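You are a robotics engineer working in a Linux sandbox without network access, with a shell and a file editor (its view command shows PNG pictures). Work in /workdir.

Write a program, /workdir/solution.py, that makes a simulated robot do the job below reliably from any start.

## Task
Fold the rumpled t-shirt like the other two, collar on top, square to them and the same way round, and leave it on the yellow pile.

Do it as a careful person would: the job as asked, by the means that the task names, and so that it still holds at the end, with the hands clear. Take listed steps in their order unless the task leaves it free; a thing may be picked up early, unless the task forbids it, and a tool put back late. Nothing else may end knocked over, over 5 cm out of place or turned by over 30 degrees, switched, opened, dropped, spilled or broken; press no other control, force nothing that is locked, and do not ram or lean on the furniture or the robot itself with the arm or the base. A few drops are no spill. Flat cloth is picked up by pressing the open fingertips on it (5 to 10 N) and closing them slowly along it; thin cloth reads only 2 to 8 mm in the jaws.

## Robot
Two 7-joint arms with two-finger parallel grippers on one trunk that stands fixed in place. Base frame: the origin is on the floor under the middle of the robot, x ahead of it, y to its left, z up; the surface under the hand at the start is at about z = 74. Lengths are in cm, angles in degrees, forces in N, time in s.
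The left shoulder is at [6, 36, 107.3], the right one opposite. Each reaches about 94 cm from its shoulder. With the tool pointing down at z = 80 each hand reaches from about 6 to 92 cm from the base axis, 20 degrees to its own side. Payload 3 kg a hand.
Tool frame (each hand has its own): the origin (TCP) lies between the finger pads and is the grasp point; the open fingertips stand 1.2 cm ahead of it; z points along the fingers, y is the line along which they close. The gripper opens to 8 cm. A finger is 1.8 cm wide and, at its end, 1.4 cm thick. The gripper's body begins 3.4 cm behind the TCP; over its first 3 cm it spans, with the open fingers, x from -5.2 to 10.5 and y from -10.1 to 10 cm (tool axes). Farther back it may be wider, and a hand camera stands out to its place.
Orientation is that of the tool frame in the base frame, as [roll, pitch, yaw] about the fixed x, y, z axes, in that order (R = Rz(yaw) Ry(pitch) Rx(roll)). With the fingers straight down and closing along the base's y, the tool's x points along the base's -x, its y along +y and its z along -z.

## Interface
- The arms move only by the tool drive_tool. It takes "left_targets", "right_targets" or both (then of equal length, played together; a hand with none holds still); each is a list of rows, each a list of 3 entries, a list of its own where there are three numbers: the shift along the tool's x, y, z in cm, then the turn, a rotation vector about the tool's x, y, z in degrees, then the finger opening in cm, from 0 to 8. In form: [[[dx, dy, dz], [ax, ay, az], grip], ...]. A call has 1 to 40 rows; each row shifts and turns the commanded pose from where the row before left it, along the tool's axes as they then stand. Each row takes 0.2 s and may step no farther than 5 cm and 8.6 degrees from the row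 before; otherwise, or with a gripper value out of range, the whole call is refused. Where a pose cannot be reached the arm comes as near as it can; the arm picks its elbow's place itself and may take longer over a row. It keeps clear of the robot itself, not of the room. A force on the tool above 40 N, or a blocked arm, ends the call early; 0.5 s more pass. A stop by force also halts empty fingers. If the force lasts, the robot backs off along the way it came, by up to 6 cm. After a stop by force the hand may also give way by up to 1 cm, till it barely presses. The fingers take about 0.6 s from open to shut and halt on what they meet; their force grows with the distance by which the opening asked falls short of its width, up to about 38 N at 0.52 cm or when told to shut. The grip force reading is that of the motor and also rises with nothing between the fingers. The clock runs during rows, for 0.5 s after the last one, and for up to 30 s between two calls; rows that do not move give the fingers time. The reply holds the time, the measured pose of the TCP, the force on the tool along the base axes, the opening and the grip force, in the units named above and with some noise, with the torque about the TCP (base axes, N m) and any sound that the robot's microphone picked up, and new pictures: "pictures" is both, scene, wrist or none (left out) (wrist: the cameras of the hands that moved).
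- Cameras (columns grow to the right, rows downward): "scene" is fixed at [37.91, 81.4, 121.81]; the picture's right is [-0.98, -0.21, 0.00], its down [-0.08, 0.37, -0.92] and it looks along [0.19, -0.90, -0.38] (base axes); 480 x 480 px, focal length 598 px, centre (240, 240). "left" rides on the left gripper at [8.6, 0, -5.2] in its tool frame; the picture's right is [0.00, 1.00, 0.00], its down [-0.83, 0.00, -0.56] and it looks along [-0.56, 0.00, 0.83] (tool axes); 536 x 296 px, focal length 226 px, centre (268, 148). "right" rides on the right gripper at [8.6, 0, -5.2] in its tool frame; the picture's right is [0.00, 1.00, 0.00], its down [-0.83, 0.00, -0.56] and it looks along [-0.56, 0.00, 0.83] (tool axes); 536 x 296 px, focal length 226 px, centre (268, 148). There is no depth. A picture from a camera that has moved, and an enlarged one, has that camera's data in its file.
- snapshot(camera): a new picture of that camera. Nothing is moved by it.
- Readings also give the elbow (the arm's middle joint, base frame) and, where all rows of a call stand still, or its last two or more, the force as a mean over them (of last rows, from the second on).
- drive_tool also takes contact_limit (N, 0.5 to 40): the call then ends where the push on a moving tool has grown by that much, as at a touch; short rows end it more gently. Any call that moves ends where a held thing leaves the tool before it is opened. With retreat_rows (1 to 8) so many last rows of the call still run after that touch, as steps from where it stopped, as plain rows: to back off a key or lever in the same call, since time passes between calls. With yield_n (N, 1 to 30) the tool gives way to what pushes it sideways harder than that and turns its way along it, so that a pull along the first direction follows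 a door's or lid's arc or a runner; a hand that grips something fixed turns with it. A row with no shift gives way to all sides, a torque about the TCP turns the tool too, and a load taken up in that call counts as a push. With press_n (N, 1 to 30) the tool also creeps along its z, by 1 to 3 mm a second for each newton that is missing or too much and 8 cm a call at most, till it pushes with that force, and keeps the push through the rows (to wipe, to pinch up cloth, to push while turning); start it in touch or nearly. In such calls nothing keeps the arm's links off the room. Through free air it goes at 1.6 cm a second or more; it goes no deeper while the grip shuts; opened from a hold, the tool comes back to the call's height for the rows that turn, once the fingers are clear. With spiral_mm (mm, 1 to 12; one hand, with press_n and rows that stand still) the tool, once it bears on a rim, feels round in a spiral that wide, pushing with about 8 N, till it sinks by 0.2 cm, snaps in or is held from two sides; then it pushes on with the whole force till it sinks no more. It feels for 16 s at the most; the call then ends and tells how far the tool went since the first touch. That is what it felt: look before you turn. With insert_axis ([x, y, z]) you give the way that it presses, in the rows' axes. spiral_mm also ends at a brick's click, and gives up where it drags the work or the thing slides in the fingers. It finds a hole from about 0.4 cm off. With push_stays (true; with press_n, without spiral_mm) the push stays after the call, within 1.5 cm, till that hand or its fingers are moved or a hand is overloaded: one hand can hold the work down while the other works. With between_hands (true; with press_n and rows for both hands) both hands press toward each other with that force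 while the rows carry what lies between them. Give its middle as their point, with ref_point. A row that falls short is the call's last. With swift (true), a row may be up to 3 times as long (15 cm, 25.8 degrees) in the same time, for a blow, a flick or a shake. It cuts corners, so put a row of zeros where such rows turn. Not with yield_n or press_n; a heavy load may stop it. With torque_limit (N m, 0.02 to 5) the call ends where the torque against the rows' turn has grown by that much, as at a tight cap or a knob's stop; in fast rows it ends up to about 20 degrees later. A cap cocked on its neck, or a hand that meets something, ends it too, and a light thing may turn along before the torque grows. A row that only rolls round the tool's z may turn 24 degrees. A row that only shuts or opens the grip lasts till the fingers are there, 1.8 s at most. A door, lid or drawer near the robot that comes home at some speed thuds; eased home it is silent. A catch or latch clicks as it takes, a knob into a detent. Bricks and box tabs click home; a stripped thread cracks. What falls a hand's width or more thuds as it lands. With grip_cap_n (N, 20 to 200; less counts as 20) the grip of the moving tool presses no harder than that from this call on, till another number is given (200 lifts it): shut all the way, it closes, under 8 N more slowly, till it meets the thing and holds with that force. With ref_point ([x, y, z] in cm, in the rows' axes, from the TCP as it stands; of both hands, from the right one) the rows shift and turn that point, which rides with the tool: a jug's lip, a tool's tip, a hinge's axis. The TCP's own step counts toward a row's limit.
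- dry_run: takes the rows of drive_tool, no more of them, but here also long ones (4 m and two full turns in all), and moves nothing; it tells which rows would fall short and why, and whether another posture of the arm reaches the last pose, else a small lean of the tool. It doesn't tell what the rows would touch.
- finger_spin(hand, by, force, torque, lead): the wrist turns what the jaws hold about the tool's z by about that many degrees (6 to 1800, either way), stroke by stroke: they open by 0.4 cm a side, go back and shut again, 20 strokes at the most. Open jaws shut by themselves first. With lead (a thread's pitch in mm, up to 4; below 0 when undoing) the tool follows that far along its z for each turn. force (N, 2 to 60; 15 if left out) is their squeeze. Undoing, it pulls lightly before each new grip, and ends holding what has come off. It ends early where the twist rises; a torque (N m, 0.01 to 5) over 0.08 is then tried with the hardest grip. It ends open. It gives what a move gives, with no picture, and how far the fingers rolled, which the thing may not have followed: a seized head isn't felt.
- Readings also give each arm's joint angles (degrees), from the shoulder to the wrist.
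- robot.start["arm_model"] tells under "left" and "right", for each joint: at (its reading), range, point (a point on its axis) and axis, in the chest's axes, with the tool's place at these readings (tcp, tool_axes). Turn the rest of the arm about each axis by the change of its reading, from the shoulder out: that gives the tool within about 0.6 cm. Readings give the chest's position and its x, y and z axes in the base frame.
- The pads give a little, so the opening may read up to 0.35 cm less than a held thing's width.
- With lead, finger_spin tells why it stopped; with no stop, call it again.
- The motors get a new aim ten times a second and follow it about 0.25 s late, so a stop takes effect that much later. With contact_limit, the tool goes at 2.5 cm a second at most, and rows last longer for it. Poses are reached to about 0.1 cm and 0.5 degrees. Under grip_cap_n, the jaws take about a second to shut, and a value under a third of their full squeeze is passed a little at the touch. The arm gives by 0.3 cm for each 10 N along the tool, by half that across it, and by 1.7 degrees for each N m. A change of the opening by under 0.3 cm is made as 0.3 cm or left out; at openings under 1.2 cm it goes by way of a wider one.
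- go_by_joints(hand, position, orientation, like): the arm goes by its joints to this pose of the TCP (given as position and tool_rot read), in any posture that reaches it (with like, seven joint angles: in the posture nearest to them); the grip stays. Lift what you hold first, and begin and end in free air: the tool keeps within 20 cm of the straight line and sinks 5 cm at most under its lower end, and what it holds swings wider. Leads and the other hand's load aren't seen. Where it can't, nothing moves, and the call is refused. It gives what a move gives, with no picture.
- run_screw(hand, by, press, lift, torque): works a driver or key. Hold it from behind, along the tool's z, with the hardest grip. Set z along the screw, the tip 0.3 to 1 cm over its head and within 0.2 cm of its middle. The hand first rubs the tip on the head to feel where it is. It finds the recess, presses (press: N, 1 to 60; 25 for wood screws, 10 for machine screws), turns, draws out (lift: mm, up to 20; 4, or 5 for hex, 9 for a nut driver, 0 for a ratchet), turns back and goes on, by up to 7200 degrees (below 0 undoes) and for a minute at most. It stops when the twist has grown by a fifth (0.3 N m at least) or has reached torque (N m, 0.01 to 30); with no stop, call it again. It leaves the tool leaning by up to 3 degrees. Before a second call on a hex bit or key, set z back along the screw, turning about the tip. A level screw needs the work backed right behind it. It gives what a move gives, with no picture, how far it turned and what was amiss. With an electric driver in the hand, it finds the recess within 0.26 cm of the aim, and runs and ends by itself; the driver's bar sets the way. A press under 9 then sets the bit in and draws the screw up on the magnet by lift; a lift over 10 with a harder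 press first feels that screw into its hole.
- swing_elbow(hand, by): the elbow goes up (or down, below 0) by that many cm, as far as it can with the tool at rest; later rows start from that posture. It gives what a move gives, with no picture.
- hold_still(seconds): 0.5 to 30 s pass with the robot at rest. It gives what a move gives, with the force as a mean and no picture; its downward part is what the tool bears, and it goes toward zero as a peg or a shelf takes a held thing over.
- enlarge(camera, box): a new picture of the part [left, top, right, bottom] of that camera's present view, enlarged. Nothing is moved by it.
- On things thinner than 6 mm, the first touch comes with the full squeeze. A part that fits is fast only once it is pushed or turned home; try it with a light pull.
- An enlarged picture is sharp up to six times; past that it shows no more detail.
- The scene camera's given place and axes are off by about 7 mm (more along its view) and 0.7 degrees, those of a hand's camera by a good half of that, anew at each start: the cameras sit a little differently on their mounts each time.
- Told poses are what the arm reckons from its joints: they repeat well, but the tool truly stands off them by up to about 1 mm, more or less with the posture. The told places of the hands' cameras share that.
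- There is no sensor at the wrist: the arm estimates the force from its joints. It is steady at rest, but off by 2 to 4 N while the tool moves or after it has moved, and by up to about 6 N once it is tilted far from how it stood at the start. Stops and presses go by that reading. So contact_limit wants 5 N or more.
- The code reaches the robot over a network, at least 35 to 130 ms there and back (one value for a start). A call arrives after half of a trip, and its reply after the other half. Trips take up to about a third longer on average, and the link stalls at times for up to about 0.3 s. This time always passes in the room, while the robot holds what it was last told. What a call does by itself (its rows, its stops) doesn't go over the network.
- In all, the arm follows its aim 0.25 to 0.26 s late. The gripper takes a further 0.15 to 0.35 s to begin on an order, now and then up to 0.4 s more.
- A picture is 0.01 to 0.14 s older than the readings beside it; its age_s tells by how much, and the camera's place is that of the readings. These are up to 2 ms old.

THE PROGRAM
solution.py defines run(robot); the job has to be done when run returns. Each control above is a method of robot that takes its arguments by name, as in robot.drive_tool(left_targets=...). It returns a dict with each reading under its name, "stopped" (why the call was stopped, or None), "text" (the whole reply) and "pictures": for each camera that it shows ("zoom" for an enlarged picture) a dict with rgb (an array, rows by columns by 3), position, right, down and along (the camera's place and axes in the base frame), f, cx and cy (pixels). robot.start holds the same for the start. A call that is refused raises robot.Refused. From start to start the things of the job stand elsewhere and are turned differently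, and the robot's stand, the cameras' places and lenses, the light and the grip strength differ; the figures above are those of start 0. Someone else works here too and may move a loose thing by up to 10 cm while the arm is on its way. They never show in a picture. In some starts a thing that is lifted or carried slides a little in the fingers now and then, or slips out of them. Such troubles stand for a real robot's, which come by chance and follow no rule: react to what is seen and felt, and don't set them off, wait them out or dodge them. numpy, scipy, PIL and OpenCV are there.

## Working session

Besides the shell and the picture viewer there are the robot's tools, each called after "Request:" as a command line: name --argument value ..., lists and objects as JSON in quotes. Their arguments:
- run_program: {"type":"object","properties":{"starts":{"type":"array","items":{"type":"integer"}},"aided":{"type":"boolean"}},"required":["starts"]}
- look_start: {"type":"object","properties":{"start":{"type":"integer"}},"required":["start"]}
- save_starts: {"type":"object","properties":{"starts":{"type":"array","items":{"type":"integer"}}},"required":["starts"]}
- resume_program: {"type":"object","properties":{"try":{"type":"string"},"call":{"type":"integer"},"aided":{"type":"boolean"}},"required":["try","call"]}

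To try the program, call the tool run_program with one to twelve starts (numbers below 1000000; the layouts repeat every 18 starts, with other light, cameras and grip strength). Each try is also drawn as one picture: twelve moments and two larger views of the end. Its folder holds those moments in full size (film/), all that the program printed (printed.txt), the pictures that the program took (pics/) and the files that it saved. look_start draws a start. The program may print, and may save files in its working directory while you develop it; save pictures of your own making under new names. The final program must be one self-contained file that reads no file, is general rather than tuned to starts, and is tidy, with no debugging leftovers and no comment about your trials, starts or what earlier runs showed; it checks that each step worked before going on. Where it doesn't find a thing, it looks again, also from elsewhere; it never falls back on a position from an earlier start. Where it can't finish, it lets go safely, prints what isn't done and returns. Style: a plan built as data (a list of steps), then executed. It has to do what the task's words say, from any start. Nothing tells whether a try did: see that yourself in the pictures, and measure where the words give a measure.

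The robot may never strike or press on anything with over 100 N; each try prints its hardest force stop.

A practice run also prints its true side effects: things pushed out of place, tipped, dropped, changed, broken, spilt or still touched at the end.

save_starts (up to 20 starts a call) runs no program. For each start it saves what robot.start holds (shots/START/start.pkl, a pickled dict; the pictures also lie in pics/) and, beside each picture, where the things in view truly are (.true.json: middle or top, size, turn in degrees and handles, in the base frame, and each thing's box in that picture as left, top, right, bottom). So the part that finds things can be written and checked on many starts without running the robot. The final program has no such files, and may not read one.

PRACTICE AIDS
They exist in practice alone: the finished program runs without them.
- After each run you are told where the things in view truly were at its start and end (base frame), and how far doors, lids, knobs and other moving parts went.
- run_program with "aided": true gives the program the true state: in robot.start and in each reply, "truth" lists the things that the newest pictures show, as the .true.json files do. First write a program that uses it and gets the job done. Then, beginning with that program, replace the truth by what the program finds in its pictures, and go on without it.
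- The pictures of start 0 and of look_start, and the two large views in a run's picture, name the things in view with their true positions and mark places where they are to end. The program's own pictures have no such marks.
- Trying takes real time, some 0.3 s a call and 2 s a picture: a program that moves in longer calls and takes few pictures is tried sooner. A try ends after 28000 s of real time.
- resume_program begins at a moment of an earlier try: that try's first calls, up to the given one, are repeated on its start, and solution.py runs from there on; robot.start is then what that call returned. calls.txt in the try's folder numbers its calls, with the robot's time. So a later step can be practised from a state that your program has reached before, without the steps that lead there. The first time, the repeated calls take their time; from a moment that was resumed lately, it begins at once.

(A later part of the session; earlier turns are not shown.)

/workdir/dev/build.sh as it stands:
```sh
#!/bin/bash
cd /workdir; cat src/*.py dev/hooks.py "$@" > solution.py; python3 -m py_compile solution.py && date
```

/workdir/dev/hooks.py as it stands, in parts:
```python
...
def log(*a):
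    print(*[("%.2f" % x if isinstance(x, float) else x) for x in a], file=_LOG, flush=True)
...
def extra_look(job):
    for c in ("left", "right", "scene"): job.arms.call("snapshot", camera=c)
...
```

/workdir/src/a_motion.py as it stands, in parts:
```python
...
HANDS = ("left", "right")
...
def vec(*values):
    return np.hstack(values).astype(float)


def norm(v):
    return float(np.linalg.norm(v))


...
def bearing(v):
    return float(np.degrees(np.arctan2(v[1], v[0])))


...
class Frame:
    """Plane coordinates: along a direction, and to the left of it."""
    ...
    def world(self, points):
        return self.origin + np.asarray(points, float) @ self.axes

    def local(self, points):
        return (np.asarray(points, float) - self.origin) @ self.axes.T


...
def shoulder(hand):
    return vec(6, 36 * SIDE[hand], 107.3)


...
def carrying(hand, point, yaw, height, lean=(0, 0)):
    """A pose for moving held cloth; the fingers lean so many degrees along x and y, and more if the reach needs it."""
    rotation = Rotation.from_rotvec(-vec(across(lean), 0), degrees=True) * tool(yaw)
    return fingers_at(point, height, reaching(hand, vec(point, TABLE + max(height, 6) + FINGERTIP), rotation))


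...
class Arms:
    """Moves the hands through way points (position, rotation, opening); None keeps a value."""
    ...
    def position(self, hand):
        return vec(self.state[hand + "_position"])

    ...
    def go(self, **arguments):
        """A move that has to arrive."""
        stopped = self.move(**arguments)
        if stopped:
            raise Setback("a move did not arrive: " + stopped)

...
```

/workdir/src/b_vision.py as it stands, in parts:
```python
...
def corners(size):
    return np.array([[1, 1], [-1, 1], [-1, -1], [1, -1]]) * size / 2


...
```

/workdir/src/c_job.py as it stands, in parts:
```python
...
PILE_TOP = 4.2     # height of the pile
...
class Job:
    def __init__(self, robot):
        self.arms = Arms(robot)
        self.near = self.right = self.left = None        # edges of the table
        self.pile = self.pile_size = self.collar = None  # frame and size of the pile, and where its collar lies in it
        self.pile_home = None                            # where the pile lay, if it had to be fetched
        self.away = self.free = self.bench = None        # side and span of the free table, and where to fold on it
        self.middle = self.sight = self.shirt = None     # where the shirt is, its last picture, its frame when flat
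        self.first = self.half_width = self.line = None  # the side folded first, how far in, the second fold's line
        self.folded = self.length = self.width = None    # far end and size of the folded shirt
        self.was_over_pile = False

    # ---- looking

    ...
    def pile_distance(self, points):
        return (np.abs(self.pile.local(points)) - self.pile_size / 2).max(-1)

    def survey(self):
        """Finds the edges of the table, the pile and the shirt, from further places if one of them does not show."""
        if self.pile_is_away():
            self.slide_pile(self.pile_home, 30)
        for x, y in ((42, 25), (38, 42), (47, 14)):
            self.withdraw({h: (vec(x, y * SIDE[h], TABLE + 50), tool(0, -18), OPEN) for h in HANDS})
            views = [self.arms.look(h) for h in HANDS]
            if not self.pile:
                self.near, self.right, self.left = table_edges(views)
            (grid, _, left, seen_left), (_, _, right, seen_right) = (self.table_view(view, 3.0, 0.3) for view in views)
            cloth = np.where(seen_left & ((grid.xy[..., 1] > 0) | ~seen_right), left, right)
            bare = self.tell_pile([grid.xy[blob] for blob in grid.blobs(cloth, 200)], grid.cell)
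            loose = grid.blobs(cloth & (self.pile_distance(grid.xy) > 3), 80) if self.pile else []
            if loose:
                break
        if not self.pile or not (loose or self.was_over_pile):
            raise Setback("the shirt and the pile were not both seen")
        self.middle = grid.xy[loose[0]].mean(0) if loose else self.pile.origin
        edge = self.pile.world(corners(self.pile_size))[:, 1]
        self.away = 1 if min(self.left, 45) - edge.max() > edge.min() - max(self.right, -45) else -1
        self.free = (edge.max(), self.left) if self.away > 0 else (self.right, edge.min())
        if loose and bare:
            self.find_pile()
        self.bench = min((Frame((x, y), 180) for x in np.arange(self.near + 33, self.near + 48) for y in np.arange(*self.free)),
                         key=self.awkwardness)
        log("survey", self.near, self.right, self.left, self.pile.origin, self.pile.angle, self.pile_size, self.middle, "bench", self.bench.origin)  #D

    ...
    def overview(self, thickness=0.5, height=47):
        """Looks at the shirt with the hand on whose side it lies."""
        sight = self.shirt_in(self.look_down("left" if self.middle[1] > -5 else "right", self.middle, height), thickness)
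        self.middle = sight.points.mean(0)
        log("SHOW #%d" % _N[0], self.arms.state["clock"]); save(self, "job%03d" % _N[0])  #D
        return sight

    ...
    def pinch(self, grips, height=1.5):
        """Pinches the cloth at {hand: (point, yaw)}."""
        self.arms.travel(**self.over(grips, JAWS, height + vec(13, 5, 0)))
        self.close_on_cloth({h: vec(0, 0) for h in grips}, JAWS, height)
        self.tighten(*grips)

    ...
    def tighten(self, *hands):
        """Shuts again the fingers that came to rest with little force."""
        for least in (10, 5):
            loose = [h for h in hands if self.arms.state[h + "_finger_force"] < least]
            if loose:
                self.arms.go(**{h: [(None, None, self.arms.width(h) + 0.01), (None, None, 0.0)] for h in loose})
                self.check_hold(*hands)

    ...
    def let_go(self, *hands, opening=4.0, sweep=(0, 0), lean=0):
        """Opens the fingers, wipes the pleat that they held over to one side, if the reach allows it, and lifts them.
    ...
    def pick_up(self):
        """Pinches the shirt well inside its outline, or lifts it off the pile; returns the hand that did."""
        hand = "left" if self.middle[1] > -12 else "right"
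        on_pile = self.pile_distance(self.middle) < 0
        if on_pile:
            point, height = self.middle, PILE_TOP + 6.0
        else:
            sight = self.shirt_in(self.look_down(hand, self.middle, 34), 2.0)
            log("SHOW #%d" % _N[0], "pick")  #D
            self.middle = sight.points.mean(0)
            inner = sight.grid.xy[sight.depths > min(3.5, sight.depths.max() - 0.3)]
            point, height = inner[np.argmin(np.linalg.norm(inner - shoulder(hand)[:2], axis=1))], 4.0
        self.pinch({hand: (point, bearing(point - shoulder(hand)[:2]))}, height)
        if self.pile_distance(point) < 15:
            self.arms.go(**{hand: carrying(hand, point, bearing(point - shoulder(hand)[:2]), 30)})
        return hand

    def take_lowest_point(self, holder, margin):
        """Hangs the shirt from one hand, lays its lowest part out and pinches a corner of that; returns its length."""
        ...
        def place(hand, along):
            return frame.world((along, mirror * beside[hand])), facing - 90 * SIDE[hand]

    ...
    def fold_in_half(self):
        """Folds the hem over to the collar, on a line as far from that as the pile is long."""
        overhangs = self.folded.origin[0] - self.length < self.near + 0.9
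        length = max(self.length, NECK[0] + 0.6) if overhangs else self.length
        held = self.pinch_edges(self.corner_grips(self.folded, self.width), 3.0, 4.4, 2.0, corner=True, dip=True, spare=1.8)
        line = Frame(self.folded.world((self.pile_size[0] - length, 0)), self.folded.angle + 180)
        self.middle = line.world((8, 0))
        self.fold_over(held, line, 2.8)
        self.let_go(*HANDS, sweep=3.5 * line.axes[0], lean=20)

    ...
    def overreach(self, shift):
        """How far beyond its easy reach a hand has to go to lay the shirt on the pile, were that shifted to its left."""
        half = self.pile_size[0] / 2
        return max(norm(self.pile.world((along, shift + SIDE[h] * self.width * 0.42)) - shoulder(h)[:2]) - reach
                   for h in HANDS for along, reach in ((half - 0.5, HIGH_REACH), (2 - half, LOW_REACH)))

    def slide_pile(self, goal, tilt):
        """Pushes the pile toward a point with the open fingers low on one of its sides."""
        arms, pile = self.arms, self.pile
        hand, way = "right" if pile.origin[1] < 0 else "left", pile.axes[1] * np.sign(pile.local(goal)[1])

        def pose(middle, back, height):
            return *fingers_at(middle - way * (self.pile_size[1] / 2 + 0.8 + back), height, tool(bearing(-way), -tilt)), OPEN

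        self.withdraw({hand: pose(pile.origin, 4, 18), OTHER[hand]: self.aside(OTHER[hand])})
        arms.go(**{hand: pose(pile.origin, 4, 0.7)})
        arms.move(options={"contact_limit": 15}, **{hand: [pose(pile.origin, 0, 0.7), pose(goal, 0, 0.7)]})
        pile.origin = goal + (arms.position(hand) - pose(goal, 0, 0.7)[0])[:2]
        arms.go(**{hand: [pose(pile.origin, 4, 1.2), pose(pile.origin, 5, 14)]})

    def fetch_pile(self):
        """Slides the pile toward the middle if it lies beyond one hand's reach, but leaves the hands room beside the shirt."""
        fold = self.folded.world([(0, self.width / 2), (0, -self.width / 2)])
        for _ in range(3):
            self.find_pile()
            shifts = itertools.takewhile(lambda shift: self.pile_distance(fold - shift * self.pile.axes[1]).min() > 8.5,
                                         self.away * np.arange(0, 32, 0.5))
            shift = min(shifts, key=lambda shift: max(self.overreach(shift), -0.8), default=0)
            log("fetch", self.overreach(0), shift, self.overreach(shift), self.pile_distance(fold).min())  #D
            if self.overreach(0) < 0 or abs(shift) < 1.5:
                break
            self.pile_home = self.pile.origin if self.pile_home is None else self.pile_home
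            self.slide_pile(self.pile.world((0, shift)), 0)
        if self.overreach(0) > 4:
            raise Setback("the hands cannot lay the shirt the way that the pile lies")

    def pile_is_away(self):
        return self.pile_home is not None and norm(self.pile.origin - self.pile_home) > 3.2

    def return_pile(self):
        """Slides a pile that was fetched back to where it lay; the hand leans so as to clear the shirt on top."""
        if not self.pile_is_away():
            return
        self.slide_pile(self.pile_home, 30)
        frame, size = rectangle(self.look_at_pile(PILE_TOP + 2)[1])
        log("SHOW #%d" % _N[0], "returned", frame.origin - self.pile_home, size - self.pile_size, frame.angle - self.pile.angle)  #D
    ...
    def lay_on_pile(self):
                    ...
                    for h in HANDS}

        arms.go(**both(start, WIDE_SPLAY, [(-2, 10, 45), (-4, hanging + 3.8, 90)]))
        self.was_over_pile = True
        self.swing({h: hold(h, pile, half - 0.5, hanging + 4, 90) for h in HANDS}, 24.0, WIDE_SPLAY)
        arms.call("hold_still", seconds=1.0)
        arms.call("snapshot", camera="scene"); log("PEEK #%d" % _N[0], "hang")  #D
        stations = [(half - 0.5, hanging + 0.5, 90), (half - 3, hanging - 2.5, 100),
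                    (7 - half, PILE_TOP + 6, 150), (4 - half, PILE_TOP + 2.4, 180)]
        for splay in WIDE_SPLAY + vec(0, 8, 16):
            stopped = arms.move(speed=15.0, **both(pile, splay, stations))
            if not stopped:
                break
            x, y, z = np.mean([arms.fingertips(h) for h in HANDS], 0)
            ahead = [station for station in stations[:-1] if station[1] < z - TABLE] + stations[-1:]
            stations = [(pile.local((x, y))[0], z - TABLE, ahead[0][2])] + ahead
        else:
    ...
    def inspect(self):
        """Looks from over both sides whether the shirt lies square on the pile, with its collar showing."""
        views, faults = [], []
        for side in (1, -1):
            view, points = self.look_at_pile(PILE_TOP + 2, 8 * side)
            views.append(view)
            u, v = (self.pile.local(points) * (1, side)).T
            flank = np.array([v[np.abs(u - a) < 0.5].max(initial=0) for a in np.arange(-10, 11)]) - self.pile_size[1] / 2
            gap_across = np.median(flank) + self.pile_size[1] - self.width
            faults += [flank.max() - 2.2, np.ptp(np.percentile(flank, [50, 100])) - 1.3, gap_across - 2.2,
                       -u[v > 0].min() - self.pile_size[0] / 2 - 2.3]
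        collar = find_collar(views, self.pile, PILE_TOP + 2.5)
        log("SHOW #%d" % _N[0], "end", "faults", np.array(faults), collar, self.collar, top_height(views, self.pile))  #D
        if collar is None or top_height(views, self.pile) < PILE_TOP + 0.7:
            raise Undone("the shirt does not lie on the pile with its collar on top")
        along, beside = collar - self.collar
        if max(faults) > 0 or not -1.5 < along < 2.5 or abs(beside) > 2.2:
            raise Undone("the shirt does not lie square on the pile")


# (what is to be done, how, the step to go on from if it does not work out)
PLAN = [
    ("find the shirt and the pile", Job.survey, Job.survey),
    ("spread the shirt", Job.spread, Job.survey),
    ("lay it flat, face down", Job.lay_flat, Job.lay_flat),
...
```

View /workdir/view/m.png

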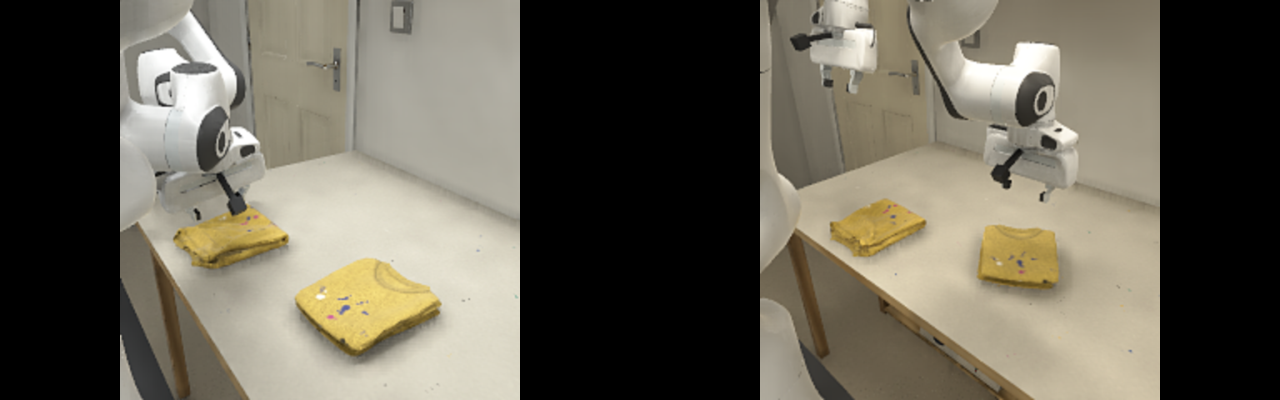

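```bash
cd /workdir && cat > dev/e22.py <<'EOF'

def brief(r):
    return ' | '.join(f"{h[0]} {np.array(r[h+'_position'])} {np.array(r[h+'_tool_rot'])} F{np.array(r[h+'_force'])} w{r[h+'_grip_width']} g{r[h+'_finger_force']} J{np.array(r[h+'_joint angles'])}" for h in HANDS)
_call2 = Arms.call
def _verbose(self, control, **k):
    r = _call2(self, control, **k)
    log("#%d" % _N[0], control, [f.name for f in traceback.extract_stack()[-5:-1]], r["clock"], "STOP", r["stopped"], "\n     ", brief(r))
    return r
Arms.call = _verbose
def setup(robot, near, right, left, pile, angle):
    job = Job(robot); job.near, job.right, job.left = near, right, left
    job.pile, job.pile_size = Frame(pile, angle), vec(22.2, 18.4)
    edge = job.pile.world(corners(job.pile_size))[:, 1]
    job.away, job.free = 1, (edge.max(), left)
    log("start", robot.start["text"]); log(brief(robot.start))
    return job
EOF
cat > dev/e22a.py <<'EOF'
def run(robot):
    job = setup(robot, 45.6, -91, 39.4, (65.5, -33.6), -8)
    try:
        job.tighten("left")
        job.take_lowest_point("left", 0.3)
    except Exception:
        log(traceback.format_exc())
EOF
dev/build.sh dev/e22.py dev/e22a.py
```

```text
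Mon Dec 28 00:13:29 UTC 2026
```

Request:
resume_program --try "044_start213" --call 10 --aided true

```text
start 213: the program ran to its end; ended at 17 s after 2 calls; force stops 1, the hardest at 40 N; side effects: smock is still touched; picture: runs/045_start213/film.png
truly, at the start (base frame, cm): yellow pile top [66.1, -33.2, 78.0], turned -99.0 degrees; yellow t-shirt middle [81.4, 20.5, 76.2], its own corners (two of the hem, then the upper outer ends) [[86.7, 22.1, 74.3], [80.9, 20.0, 74.2], [78.9, 27.1, 74.1], [84.2, 8.5, 74.1]], the middle of its top edge [76.3, 17.6, 74.2], 22% lying open; yellow pile middle [65.5, -33.6, 77.1], turned -98.0 degrees; folded yellow t-shirt middle [66.5, -34.0, 75.0], turned -100.0 degrees
truly, at the end (base frame, cm): yellow pile top [66.1, -33.2, 78.0], turned -99.0 degrees; yellow t-shirt middle [79.8, 20.4, 76.8], its own corners (two of the hem, then the upper outer ends) [[86.5, 22.1, 74.2], [80.8, 19.8, 74.1], [78.8, 27.0, 74.1], [81.5, 9.5, 74.2]], the middle of its top edge [71.3, 17.5, 76.4], 21% lying open; yellow pile middle [65.5, -33.6, 77.1], turned -98.0 degrees; folded yellow t-shirt middle [66.5, -34.0, 75.0], turned -100.0 degrees
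```

```bash
cd /workdir && cat runs/045_start213/log.txt | cut -c1-420
```

```text
start clock: 14.9
left_position: [74.11, 20.7, 77.64]
left_tool_rot: [179.9, -0.2, 167.6]
left_force: [1.3, 1.4, -0.5]
left_moment: [-0.21, 0.15, 0.06]
left_grip_width: 0.37
left_finger_force: 8.9
left_joint angles: [9.7, 49.6, 3.5, 88.8, -4.1, 41.9, 2.6]
left_elbow: [34.9, 30.6, 121.5]
right_position: [61.1, -39.94, 94.98]
right_tool_rot: [179.8, 0.1, -180.0]
right_force: [-1.3, -0.7, 0.0]
right_moment: [0.12, -0.22, -0.06]
right_grip_width: 8.0
right_finger_force: 0.0
right_joint angles: [-1.9, 9.7, -2.2, 125.4, 0.8, 44.7, -4.6]
right_elbow: [19.4, -36.8, 137.1]
left joints allow a turn about the tool's z of: [240.0, -140.0]
chest position: [0.01, -0.0, 107.3]
chest axes: [[1.0, 0.0, -0.0001], [0.0, 1.0, 0.0], [0.0001, 0.0, 1.0]]
l [74.1 20.7 77.6] [179.9  -0.2 167.6] F[ 1.3  1.4 -0.5] w0.37 g8.9 J[ 9.7 49.6  3.5 88.8 -4.1 41.9  2.6] | r [ 61.1 -39.9  95. ] [ 179.8    0.1 -180. ] F[-1.3 -0.7  0. ] w8.0 g0.0 J[ -1.9   9.7  -2.2 125.4   0.8  44.7  -4.6]
#1 drive_tool ['run', 'tighten', 'go', 'move'] 16.00 STOP None 
      l [74.1 20.7 77.7] [179.9  -0.1 167.6] F[ 1.2  1.  -0.2] w0.3 g26.2 J[ 9.7 49.6  3.5 88.8 -4.1 41.9  2.6] | r [ 61.1 -39.9  95. ] [ 179.9    0.2 -180. ] F[-1.4 -0.7  0. ] w8.0 g0.1 J[ -1.9   9.7  -2.2 125.4   0.8  44.7  -4.6]
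   hold #1 t 16.00 l [74.14, 20.7, 77.65] Fz-0.2 w0.3 g26.2 r [61.1, -39.93, 94.99] Fz0.0 w8.0 g0.1
   !! #2 ['stopped in row 3 (left hand): the force on the tool passed its limit at 40 N (the readings are from after the stop); the commanded pose is now the measured one']
#2 drive_tool ['run', 'take_lowest_point', 'go', 'move'] 17.10 STOP stopped in row 3 (left hand): the force on the tool passed its limit at 40 N (the readings are from after the stop); the commanded pose is now the measured one 
      l [71.9 19.3 83.5] [-179.9    0.7  167.7] F[ 2.4  0.1 -0.4] w0.3 g26.3 J[10.5 39.9  4.2 96.7 -3.7 42.8  4.1] | r [ 59.2 -39.4  95.9] [ 179.9    0.3 -180. ] F[ 0.3 -0.1  3.1] w8.0 g0.1 J[ -1.5   5.9  -2.1 129.1   0.5  44.7  -3.9]
Traceback (most recent call last):
  File "solution.py", line 1505, in run
    job.take_lowest_point("left", 0.3)
    ~~~~~~~~~~~~~~~~~~~~~^^^^^^^^^^^^^
  File "solution.py", line 1041, in take_lowest_point
    arms.go(speed=40.0, spin=90.0, **{holder: [(rise,), (top, reaching(holder, top, facing))],
    ~~~~~~~^^^^^^^^^^^^^^^^^^^^^^^^^^^^^^^^^^^^^^^^^^^^^^^^^^^^^^^^^^^^^^^^^^^^^^^^^^^^^^^^^^^
  File "solution.py", line 215, in go
    raise Setback("a move did not arrive: " + stopped)
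<run_path>.Setback: a move did not arrive: stopped in row 3 (left hand): the force on the tool passed its limit at 40 N (the readings are from after the stop); the commanded pose is now the measured one
```

```bash
cd /workdir && cat > dev/e22a.py <<'EOF'
def run(robot):
    job = setup(robot, 45.6, -91, 39.4, (65.5, -33.6), -8)
    try:
        job.tighten("left")
        point = job.arms.position("left")[:2]
        job.arms.go(left=carrying("left", point, bearing(point - shoulder("left")[:2]), 24))
        job.take_lowest_point("left", 0.3)
    except Exception:
        log(traceback.format_exc())
EOF
dev/build.sh dev/e22.py dev/e22a.py
```

```text
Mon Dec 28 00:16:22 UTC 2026
```

Request:
resume_program --try "044_start213" --call 10 --aided true

```text
start 213: the program ran to its end; ended at 22 s after 5 calls; force stops 0; side effects: smock is still touched; picture: runs/046_start213/film.png
truly, at the start (base frame, cm): yellow pile top [66.1, -33.2, 78.0], turned -99.0 degrees; yellow t-shirt middle [81.4, 20.5, 76.2], its own corners (two of the hem, then the upper outer ends) [[86.7, 22.1, 74.3], [80.9, 20.0, 74.2], [78.9, 27.1, 74.1], [84.2, 8.5, 74.1]], the middle of its top edge [76.3, 17.6, 74.2], 22% lying open; yellow pile middle [65.5, -33.6, 77.1], turned -98.0 degrees; folded yellow t-shirt middle [66.5, -34.0, 75.0], turned -100.0 degrees
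truly, at the end (base frame, cm): yellow pile top [66.1, -33.2, 78.0], turned -99.0 degrees; yellow t-shirt middle [54.9, 2.9, 110.4], its own corners (two of the hem, then the upper outer ends) [[48.8, 3.6, 93.3], [54.9, 2.2, 90.3], [59.2, 4.9, 100.0], [50.0, 7.6, 111.3]], the middle of its top edge [54.6, 11.4, 120.9], 13% lying open; yellow pile middle [65.5, -33.6, 77.1], turned -98.0 degrees; folded yellow t-shirt middle [66.5, -34.0, 75.0], turned -100.0 degrees
```

```bash
cd /workdir && grep -A1 "^#" runs/046_start213/log.txt | cut -c1-260; cat > dev/e22b.py <<'EOF'
def run(robot):
    job = setup(robot, 26.4, -90.6, 39.4, (51.3, -34), 5)
    job.middle = vec(42, 3)
    try:
        job.let_go(*HANDS, sweep=(-3.5, 0), lean=20)
        extra_look(job)
        job.overview(1.5, 40)
    except Exception:
        log(traceback.format_exc())
    extra_look(job)
EOF
dev/build.sh dev/e22.py dev/e22b.py
```

```text
#1 drive_tool ['run', 'tighten', 'go', 'move'] 16.00 STOP None 
      l [74.1 20.7 77.7] [179.9  -0.1 167.6] F[ 1.2  1.  -0.2] w0.3 g26.2 J[ 9.7 49.6  3.5 88.8 -4.1 41.9  2.6] | r [ 61.1 -39.9  95. ] [ 179.9    0.2 -180. ] F[-1.4 -0.7  0. ] w8.0 g0.1 J[ -1.9   9.7  -2.2 125.4   0.8  44.7  -4.6]
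--
#2 drive_tool ['<module>', 'run', 'go', 'move'] 17.60 STOP None 
      l [74.1 20.8 99.1] [179.9   0.  167.1] F[-0.2  0.8 -1. ] w0.3 g26.3 J[ 8.8 30.6  4.6 87.2 -2.8 62.4  1.2] | r [ 61.1 -39.9  95. ] [ 179.9    0.1 -180. ] F[-0.2  0.9  0.3] w8.0 g0.0 J[ -1.9   9.7  -2.2 125.4   0.8  44.7  -4.6]
#3 drive_tool ['run', 'take_lowest_point', 'go', 'move'] 20.60 STOP None 
      l [ 54.7   6.  127.2] [-179.8    0.2   90.4] F[ 1.8  0.4 -0.4] w0.3 g26.0 J[ 14.9   3.9  17.6  84.2  -1.   92.1 -57.2] | r [ 54.6 -38.1  98. ] [ 179.9   28.3 -100.1] F[-2.3  1.1 -1.5] w8.0 g0.1 J[   4.9   -2.   -15.1  136.8   36.6   51.5 -115. ]
#4 hold_still ['_run_code', '<module>', 'run', 'take_lowest_point'] 21.60 STOP None 
      l [ 54.7   6.  127.2] [-179.9    0.2   90.4] F[ 1.7  0.5 -0.4] w0.3 g26.0 J[ 14.9   3.9  17.5  84.2  -1.   92.1 -57.2] | r [ 54.6 -38.1  98. ] [ 179.9   28.3 -100.1] F[-2.2  1.1 -1.6] w8.0 g0.0 J[   4.9   -2.   -15.1  136.8   36.6   51.5 -114.9]
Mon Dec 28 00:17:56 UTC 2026
```

Request:
resume_program --try "044_start221" --call 173 --aided true

```text
start 221: the program crashed; ended at 302 s after 3 calls; force stops 1, the hardest at 40 N; side effects: smock is still touched; picture: runs/047_start221/film.png
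truly, at the start (base frame, cm): yellow pile top [51.8, -33.4, 78.0], turned -86.0 degrees; yellow t-shirt middle [64.2, 20.5, 76.2], its own corners (two of the hem, then the upper outer ends) [[69.6, 21.8, 74.3], [63.7, 20.0, 74.2], [62.2, 27.2, 74.1], [66.4, 8.3, 74.2]], the middle of its top edge [59.0, 17.9, 74.2], 22% lying open; yellow pile middle [51.3, -33.9, 77.1], turned -85.0 degrees; folded yellow t-shirt middle [52.5, -33.1, 75.0], turned -87.0 degrees
truly, at the end (base frame, cm): yellow pile top [51.8, -33.4, 78.0], turned -86.0 degrees; yellow t-shirt middle [41.6, 2.4, 75.4], its own corners (two of the hem, then the upper outer ends) [[34.0, 4.9, 78.4], [32.6, -0.3, 78.1], [39.8, 5.1, 75.4], [40.0, -2.0, 75.8]], the middle of its top edge [30.8, 2.2, 74.2], 25% lying open; folded yellow t-shirt middle [52.5, -33.1, 75.0], turned -87.0 degrees; yellow pile middle [51.3, -33.9, 77.1], turned -85.0 degrees
Traceback (most recent call last):
  File "solution.py", line 1510, in run
    extra_look(job)
    ~~~~~~~~~~^^^^^
  File "solution.py", line 1471, in extra_look
    for c in ("left", "right", "scene"): job.arms.call("snapshot", camera=c)
                                         ~~~~~~~~~~~~~^^^^^^^^^^^^^^^^^^^^^^
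  File "solution.py", line 1491, in _verbose
    log("#%d" % _N[0], control, [f.name for f in traceback.extract_stack()[-5:-1]], r["clock"], "STOP", r["stopped"], "\n     ", brief(r))
                                                                                    ~^^^^^^^^^
KeyError: 'clock'
```

```bash
cd /workdir && cp old/final_2.py solution.py; sed -i 's/r\["clock"\], "STOP", r\["stopped"\], "\\n     ", brief(r))/self.state["clock"], "STOP", r["stopped"], "\\n     ", brief(self.state))/' dev/e22.py; grep -n STOP dev/e22.py; sed -n 18,60p runs/047_start221/log.txt | cut -c1-330
```

```text
7:    log("#%d" % _N[0], control, [f.name for f in traceback.extract_stack()[-5:-1]], self.state["clock"], "STOP", r["stopped"], "\n     ", brief(self.state))
left joints allow a turn about the tool's z of: [230.0, -250.0]
right joints allow a turn about the tool's z of: [10.0, -220.0]
chest position: [-0.05, -0.0, 107.33]
chest axes: [[1.0, 0.0, 0.0004], [0.0, 1.0, 0.0], [-0.0004, 0.0, 1.0]]
stops so far: 1, the hardest at 40 N
l [33.4  9.7 78. ] [179.7  15.2  91.1] F[ 0.3 -1.7 -0.1] w0.29 g25.4 J[  16.3   20.6   34.7  151.2   86.1   -1.9 -127.1] | r [34.1 -3.6 78. ] [180.   15.  -88.6] F[-0.3  0.1  2.1] w0.36 g6.9 J[ 14.5  23.5  33.  153.7  20.4  -4.3 -67.8]
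#1 drive_tool ['<module>', 'run', 'let_go', 'move'] 301.60 STOP None 
      l [33.2  9.7 77.9] [159.2  14.5  85.8] F[ 1.8 -1.7 -2. ] w0.27 g25.5 J[  83.4   22.2  -30.1  145.3  163.3    9.1 -197. ] | r [33.7 -3.6 78. ] [-159.5   13.8  -83.6] F[-1.8  0.2  0.8] w0.36 g6.7 J[ 38.5  27.8  19.2 157.   29.7 -31.4 -69.3]
   TRUE #2 [[34.1, 5.0, 78.4], [32.6, -0.3, 78.1], [39.8, 5.1, 75.4], [40.0, -2.0, 75.8]] neck [30.8, 2.2, 74.2] open 0.25 top 79.10
Traceback (most recent call last):
  File "solution.py", line 1505, in run
    job.let_go(*HANDS, sweep=(-3.5, 0), lean=20)
    ~~~~~~~~~~^^^^^^^^^^^^^^^^^^^^^^^^^^^^^^^^^^
  File "solution.py", line 973, in let_go
    peek(self, "half1", "left")  #D
    ~~~~^^^^^^^^^^^^^^^^^^^^^^^
  File "solution.py", line 1484, in peek
    job.arms.call("snapshot", camera=h); log("GLIMPSE #%d" % _N[0], tag, h)
    ~~~~~~~~~~~~~^^^^^^^^^^^^^^^^^^^^^^
  File "solution.py", line 1491, in _verbose
    log("#%d" % _N[0], control, [f.name for f in traceback.extract_stack()[-5:-1]], r["clock"], "STOP", r["stopped"], "\n     ", brief(r))
                                                                                    ~^^^^^^^^^
KeyError: 'clock'

   TRUE #3 [[34.0, 4.9, 78.4], [32.6, -0.3, 78.1], [39.8, 5.1, 75.4], [40.0, -2.0, 75.8]] neck [30.8, 2.2, 74.2] open 0.25 top 79.10
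```

View /workdir/runs/047_start221/film.png

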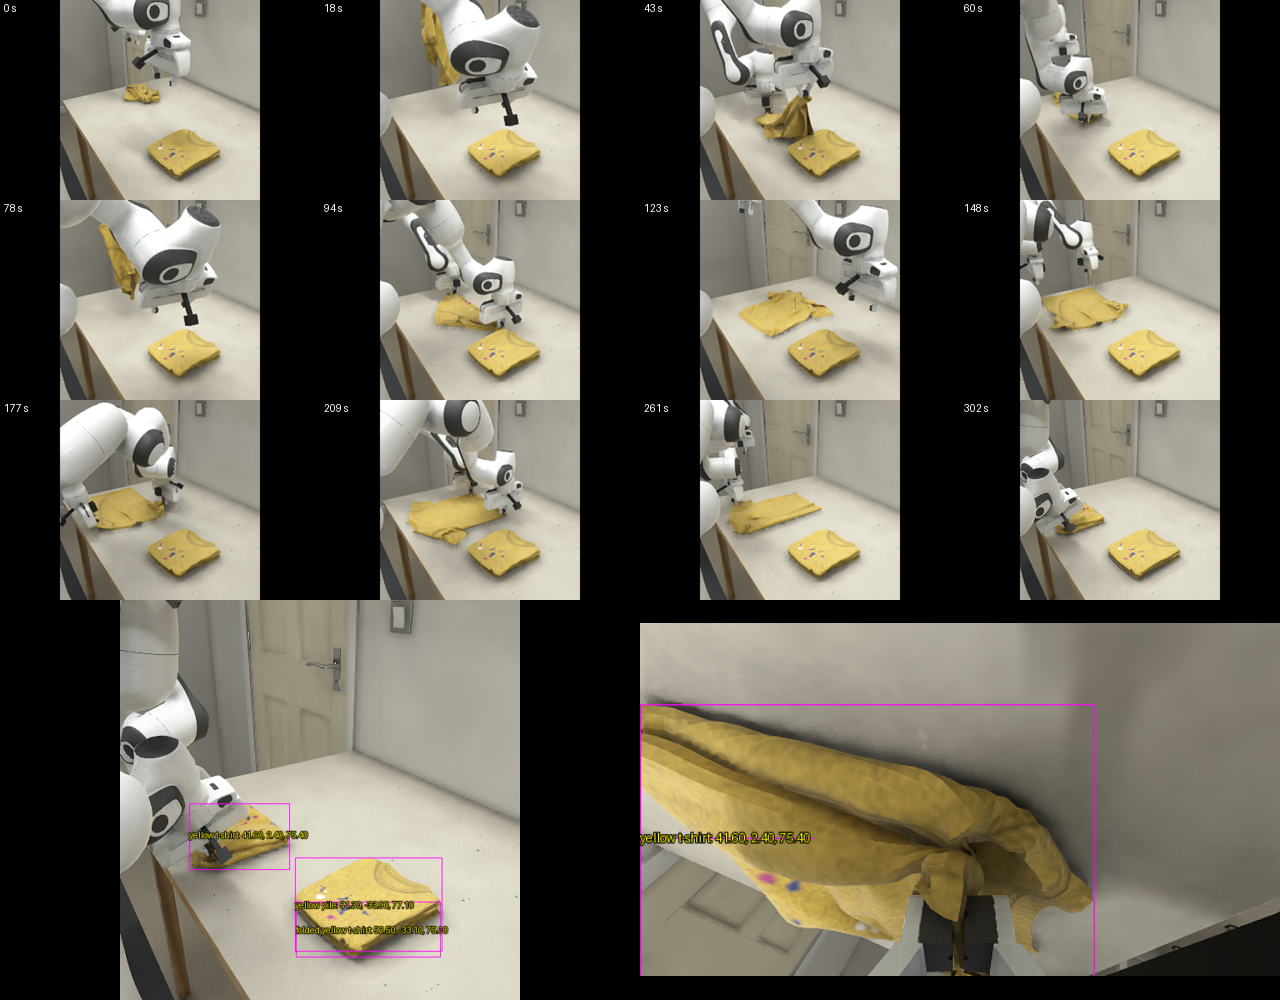

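```bash
cd /workdir && python3 - <<'EOF'
p='src/c_job.py'; s=open(p).read()
def rep(a,b):
    global s
    assert s.count(a)==1,(s.count(a),a); s=s.replace(a,b)
rep('(7 - half, PILE_TOP + 6, 150), (4 - half, PILE_TOP + 2.4, 180)','(6.7 - half, PILE_TOP + 6, 150), (3.6 - half, PILE_TOP + 2.4, 180)')
rep('''        self.pile_home = None                            # where the pile lay, if it had to be fetched
''','''        self.pile_home = None                            # the frame that the pile had, if it had to be fetched
''')
rep('''        self.was_over_pile = False

''','''        self.allowance = 0.0                             # how much longer than the pile the shirt is to be folded
        self.was_over_pile = False

''')
rep('''        if self.pile_is_away():
            self.slide_pile(self.pile_home, 30)
        for x, y in''','''        for x, y in''')
rep('''        if self.pile_distance(point) < 15:
            self.arms.go(**{hand: carrying(hand, point, bearing(point - shoulder(hand)[:2]), 30)})
''','''        lift = 30 if self.pile_distance(point) < 15 else 24
        self.arms.go(**{hand: carrying(hand, point, yaw, lift)})
''')
rep('''        self.pinch({hand: (point, bearing(point - shoulder(hand)[:2]))}, height)
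''','''        yaw = bearing(point - shoulder(hand)[:2])
        self.pinch({hand: (point, yaw)}, height)
''')
rep('self.folded.world((self.pile_size[0] - length, 0))','self.folded.world((self.pile_size[0] + self.allowance - length, 0))')
rep('''        """Pushes the pile toward a point with the open fingers low on one of its sides."""
        arms, pile = self.arms, self.pile
        hand, way = "right" if pile.origin[1] < 0 else "left", pile.axes[1] * np.sign(pile.local(goal)[1])
''','''        """Pushes the pile toward a point with the open fingers low on one of its sides.
        They stand square to the pile as it first lay, so that it keeps its direction."""
        arms, pile, sideways = self.arms, self.pile, self.pile_home.axes[1]
        hand, way = "right" if pile.origin[1] < 0 else "left", sideways * np.sign((goal - pile.origin) @ sideways)
''')
rep('self.pile_home = self.pile.origin if self.pile_home is None else self.pile_home','self.pile_home = self.pile_home or Frame(self.pile.origin, self.pile.angle)')
rep('''        return self.pile_home is not None and norm(self.pile.origin - self.pile_home) > 3.2

    def return_pile(self):
        """Slides a pile that was fetched back to where it lay; the hand leans so as to clear the shirt on top."""
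        if not self.pile_is_away():
            return
        self.slide_pile(self.pile_home, 30)
''','''        return self.pile_home is not None and abs(self.pile_home.local(self.pile.origin)[1]) > 3

    def push_pile_back(self):
        """Slides a pile that was fetched back to where it lay; the hand leans so as to clear a shirt on top."""
        if self.pile_is_away():
            self.slide_pile(self.pile_home.origin, 30)

    def return_pile(self):
        """Pushes a fetched pile back, and checks that it got there with the shirt still in place."""
        if not self.pile_is_away():
            return
        self.push_pile_back()
''')
rep('''        along, beside = collar - self.collar
''','''        along, beside = collar - self.collar
        self.allowance += 0.4 * (0.5 - along)
''')
rep('''        """Looks from over both sides whether the shirt lies square on the pile, with its collar showing."""
''','''        """Looks from over both sides whether the shirt lies square on the pile, with its collar showing.
        If it has to be folded again, its length is corrected by a part of what the collar is off."""
''')
rep('''PLAN = [
''','''PLAN = [
    ("have room on the table", Job.push_pile_back, Job.survey),
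''')
open(p,'w').write(s)
EOF
grep -n "pile_home" src/*.py dev/mock.py dev/hooks.py; sed -n 20,80p dev/mock.py | grep -n "slide\|PILE" 
```

```text
src/c_job.py:20:        self.pile_home = None                            # the frame that the pile had, if it had to be fetched
src/c_job.py:586:        arms, pile, sideways = self.arms, self.pile, self.pile_home.axes[1]
src/c_job.py:609:            self.pile_home = self.pile_home or Frame(self.pile.origin, self.pile.angle)
src/c_job.py:615:        return self.pile_home is not None and abs(self.pile_home.local(self.pile.origin)[1]) > 3
src/c_job.py:620:            self.slide_pile(self.pile_home.origin, 30)
src/c_job.py:628:        log("SHOW #%d" % _N[0], "returned", frame.origin - self.pile_home, size - self.pile_size, frame.angle - self.pile.angle)  #D
24:        for z,polys,col in ((.5,SC['polys'],(220,180,60)),(.5,SC['spots'],(230,230,230)),(2,[rect(PILE,-10.9,10.9,9.1)],(220,180,60)),(3.2,[rect(PILE,-10.9,10.9,9.1)],(220,180,60)),(6.5,SC['top'],(220,180,60))):
55:def onpile(j): SC['polys']=[]; SC['top']=[rect(PILE,-11,11,9.1)]
58:    PILE.origin=vec(goal)
60:wrapm('slide_pile',None,slid)
```

```bash
cd /workdir && sed -i 's/frame.origin - self.pile_home, size/frame.origin - self.pile_home.origin, size/' src/c_job.py && dev/final.sh && for L in $(seq 0 17); do (SRC=/workdir/solution.py Q=1 python3 dev/mock.py $L 2>&1 | tail -3 | sed "s/^/L$L: /" | cut -c1-200) & if (( L % 4 == 3 )); then wait; fi; done; wait
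cat > dev/e23.py <<'EOF'

def run(robot):
    job = Job(robot)
    try:
        for cycle in range(4):
            job.push_pile_back(); job.survey()
            log("CYCLE", cycle, job.pile.origin, job.pile.angle, [(t["centre"], t["yaw"]) for t in job.arms.state["truth"] if t["name"] == "yellow pile" and "centre" in t])
            job.folded, job.width = Frame(job.bench.world((21, 0)), 0), 18.8
            job.fetch_pile()
            log("FETCHED", job.pile.origin, job.pile.angle, job.overreach(0))
        job.return_pile()
    except Exception:
        log(traceback.format_exc())
EOF
dev/build.sh dev/e23.py
```

```text
UNUSED run 1408
1426 lines; longest 130 over 130: 0
e781daa07a89bbea7374fdf316954f10  solution.py
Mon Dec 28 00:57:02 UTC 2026
L0: The shirt lies folded on the pile.
L0: sim time 192
L3: The shirt lies folded on the pile.
L3: sim time 191
L1: The shirt lies folded on the pile.
L1: sim time 173
L2: The shirt lies folded on the pile.
L2: sim time 199
L6: The shirt lies folded on the pile.
L6: sim time 173
L7: The shirt lies folded on the pile.
L7: sim time 173
L5: The shirt lies folded on the pile.
L5: sim time 191
L4: The shirt lies folded on the pile.
L4: sim time 192
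L9: The shirt lies folded on the pile.
L9: sim time 208
L11: The shirt lies folded on the pile.
L11: sim time 192
L8: The shirt lies folded on the pile.
L8: sim time 193
L10: The shirt lies folded on the pile.
L10: sim time 207
L13: The shirt lies folded on the pile.
L13: sim time 192
L12: The shirt lies folded on the pile.
L12: sim time 191
L14: The shirt lies folded on the pile.
L14: sim time 192
L15: The shirt lies folded on the pile.
L15: sim time 224
L17: The shirt lies folded on the pile.
L17: sim time 188
L16: The shirt lies folded on the pile.
L16: sim time 191
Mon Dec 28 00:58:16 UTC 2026
```

Request:
run_program --starts '[3,21,15,17]' --aided true

```text
start 3: the program ran to its end; ended at 256 s after 114 calls; force stops 0; side effects: none; picture: runs/048_start3/film.png
truly, at the start (base frame, cm): yellow pile top [57.1, -65.8, 78.0], turned -65.0 degrees; yellow t-shirt middle [67.7, -5.4, 76.2], its own corners (two of the hem, then the upper outer ends) [[72.1, -2.0, 74.3], [67.4, -6.1, 74.2], [63.2, -0.1, 74.1], [74.5, -15.7, 74.1]], the middle of its top edge [64.0, -9.8, 74.2], 22% lying open
truly, at the end (base frame, cm): yellow pile top [54.3, -66.5, 78.0], turned -67.0 degrees; yellow t-shirt middle [67.7, -5.4, 76.2], its own corners (two of the hem, then the upper outer ends) [[72.1, -2.0, 74.3], [67.4, -6.1, 74.2], [63.2, -0.1, 74.1], [74.5, -15.7, 74.1]], the middle of its top edge [64.0, -9.8, 74.2], 22% lying open; yellow pile middle [54.0, -67.1, 77.1], turned -65.0 degrees; folded yellow t-shirt middle [55.0, -67.5, 75.0], turned -67.0 degrees

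start 21: the program ran to its end; ended at 233 s after 105 calls; force stops 0; side effects: none; picture: runs/048_start21/film.png
truly, at the start (base frame, cm): yellow pile top [57.1, -65.8, 78.0], turned -65.0 degrees; yellow t-shirt middle [67.7, -5.4, 76.2], its own corners (two of the hem, then the upper outer ends) [[72.1, -2.0, 74.3], [67.4, -6.1, 74.2], [63.2, -0.1, 74.1], [74.5, -15.7, 74.1]], the middle of its top edge [64.0, -9.8, 74.2], 22% lying open; yellow pile middle [56.9, -66.5, 77.1], turned -63.0 degrees; folded yellow t-shirt middle [57.5, -66.0, 75.0], turned -66.0 degrees
truly, at the end (base frame, cm): yellow pile top [55.2, -66.5, 78.0], turned -67.0 degrees; yellow t-shirt middle [67.7, -5.4, 76.2], its own corners (two of the hem, then the upper outer ends) [[72.1, -2.0, 74.3], [67.4, -6.1, 74.2], [63.2, -0.1, 74.1], [74.5, -15.7, 74.1]], the middle of its top edge [64.0, -9.8, 74.2], 22% lying open; yellow pile middle [54.9, -67.2, 77.1], turned -66.0 degrees; folded yellow t-shirt middle [55.8, -67.4, 75.0], turned -66.0 degrees

start 15: the program ran to its end; ended at 145 s after 70 calls; force stops 0; side effects: none; picture: runs/048_start15/film.png
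truly, at the start (base frame, cm): yellow pile top [66.1, -33.2, 78.0], turned -99.0 degrees; yellow t-shirt middle [81.4, 20.5, 76.2], its own corners (two of the hem, then the upper outer ends) [[86.7, 22.1, 74.3], [80.9, 20.0, 74.2], [78.9, 27.1, 74.1], [84.2, 8.5, 74.1]], the middle of its top edge [76.3, 17.6, 74.2], 22% lying open; yellow pile middle [65.5, -33.6, 77.1], turned -98.0 degrees; folded yellow t-shirt middle [66.5, -34.0, 75.0], turned -100.0 degrees
truly, at the end (base frame, cm): yellow pile top [64.1, -32.5, 78.0], turned -100.0 degrees; yellow t-shirt middle [81.4, 20.5, 76.2], its own corners (two of the hem, then the upper outer ends) [[86.7, 22.1, 74.3], [80.9, 20.0, 74.2], [78.9, 27.1, 74.1], [84.2, 8.5, 74.1]], the middle of its top edge [76.3, 17.6, 74.2], 22% lying open; yellow pile middle [63.5, -32.8, 77.1], turned -99.0 degrees; folded yellow t-shirt middle [64.2, -34.0, 75.0], turned -100.0 degrees

start 17: the program ran to its end; ended at 129 s after 70 calls; force stops 0; side effects: none; picture: runs/048_start17/film.png
truly, at the start (base frame, cm): yellow pile top [67.6, -30.8, 78.0], turned -88.0 degrees; yellow t-shirt middle [76.8, 22.6, 76.2], its own corners (two of the hem, then the upper outer ends) [[82.1, 24.4, 74.3], [76.4, 22.1, 74.2], [74.3, 29.2, 74.1], [79.9, 10.7, 74.2]], the middle of its top edge [71.9, 19.7, 74.2], 22% lying open; yellow pile middle [67.1, -31.2, 77.1], turned -86.0 degrees; folded yellow t-shirt middle [68.4, -30.6, 75.0], turned -89.0 degrees
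truly, at the end (base frame, cm): yellow pile top [65.6, -29.9, 78.0], turned -90.0 degrees; yellow t-shirt middle [76.8, 22.6, 76.2], its own corners (two of the hem, then the upper outer ends) [[82.1, 24.4, 74.3], [76.4, 22.1, 74.2], [74.3, 29.2, 74.1], [79.9, 10.7, 74.2]], the middle of its top edge [71.9, 19.7, 74.2], 22% lying open; yellow pile middle [65.1, -30.4, 77.1], turned -89.0 degrees; folded yellow t-shirt middle [66.1, -30.6, 75.0], turned -90.0 degrees
```

```bash
cd /workdir && dev/final.sh && cp solution.py old/final_3.py && cp -r src old/src_v11 && diff old/final_2.py solution.py
```

```text
UNUSED run 1408
1426 lines; longest 130 over 130: 0
e781daa07a89bbea7374fdf316954f10  solution.py
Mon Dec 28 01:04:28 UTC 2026
725c725
<         self.pile_home = None                            # where the pile lay, if it had to be fetched
---
>         self.pile_home = None                            # the frame that the pile had, if it had to be fetched
729a730
>         self.allowance = 0.0                             # how much longer than the pile the shirt is to be folded
761,762d761
<         if self.pile_is_away():
<             self.slide_pile(self.pile_home, 30)
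1016,1018c1015,1018
<         self.pinch({hand: (point, bearing(point - shoulder(hand)[:2]))}, height)
<         if self.pile_distance(point) < 15:
<             self.arms.go(**{hand: carrying(hand, point, bearing(point - shoulder(hand)[:2]), 30)})
---
>         yaw = bearing(point - shoulder(hand)[:2])
>         self.pinch({hand: (point, yaw)}, height)
>         lift = 30 if self.pile_distance(point) < 15 else 24
>         self.arms.go(**{hand: carrying(hand, point, yaw, lift)})
1253c1253
<         line = Frame(self.folded.world((self.pile_size[0] - length, 0)), self.folded.angle + 180)
---
>         line = Frame(self.folded.world((self.pile_size[0] + self.allowance - length, 0)), self.folded.angle + 180)
1270,1272c1270,1273
<         """Pushes the pile toward a point with the open fingers low on one of its sides."""
<         arms, pile = self.arms, self.pile
<         hand, way = "right" if pile.origin[1] < 0 else "left", pile.axes[1] * np.sign(pile.local(goal)[1])
---
>         """Pushes the pile toward a point with the open fingers low on one of its sides.
>         They stand square to the pile as it first lay, so that it keeps its direction."""
>         arms, pile, sideways = self.arms, self.pile, self.pile_home.axes[1]
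>         hand, way = "right" if pile.origin[1] < 0 else "left", sideways * np.sign((goal - pile.origin) @ sideways)
1293c1294
<             self.pile_home = self.pile.origin if self.pile_home is None else self.pile_home
---
>             self.pile_home = self.pile_home or Frame(self.pile.origin, self.pile.angle)
1299c1300,1305
<         return self.pile_home is not None and norm(self.pile.origin - self.pile_home) > 3.2
---
>         return self.pile_home is not None and abs(self.pile_home.local(self.pile.origin)[1]) > 3
> 
>     def push_pile_back(self):
>         """Slides a pile that was fetched back to where it lay; the hand leans so as to clear a shirt on top."""
>         if self.pile_is_away():
>             self.slide_pile(self.pile_home.origin, 30)
1302c1308
<         """Slides a pile that was fetched back to where it lay; the hand leans so as to clear the shirt on top."""
---
>         """Pushes a fetched pile back, and checks that it got there with the shirt still in place."""
1305c1311
<         self.slide_pile(self.pile_home, 30)
---
>         self.push_pile_back()
1336c1342
<                     (7 - half, PILE_TOP + 6, 150), (4 - half, PILE_TOP + 2.4, 180)]
---
>                     (6.7 - half, PILE_TOP + 6, 150), (3.6 - half, PILE_TOP + 2.4, 180)]
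1350c1356,1357
<         """Looks from over both sides whether the shirt lies square on the pile, with its collar showing."""
---
>         """Looks from over both sides whether the shirt lies square on the pile, with its collar showing.
>         If it has to be folded again, its length is corrected by a part of what the collar is off."""
1363a1371
>         self.allowance += 0.4 * (0.5 - along)
1369a1378
>     ("have room on the table", Job.push_pile_back, Job.survey),
```

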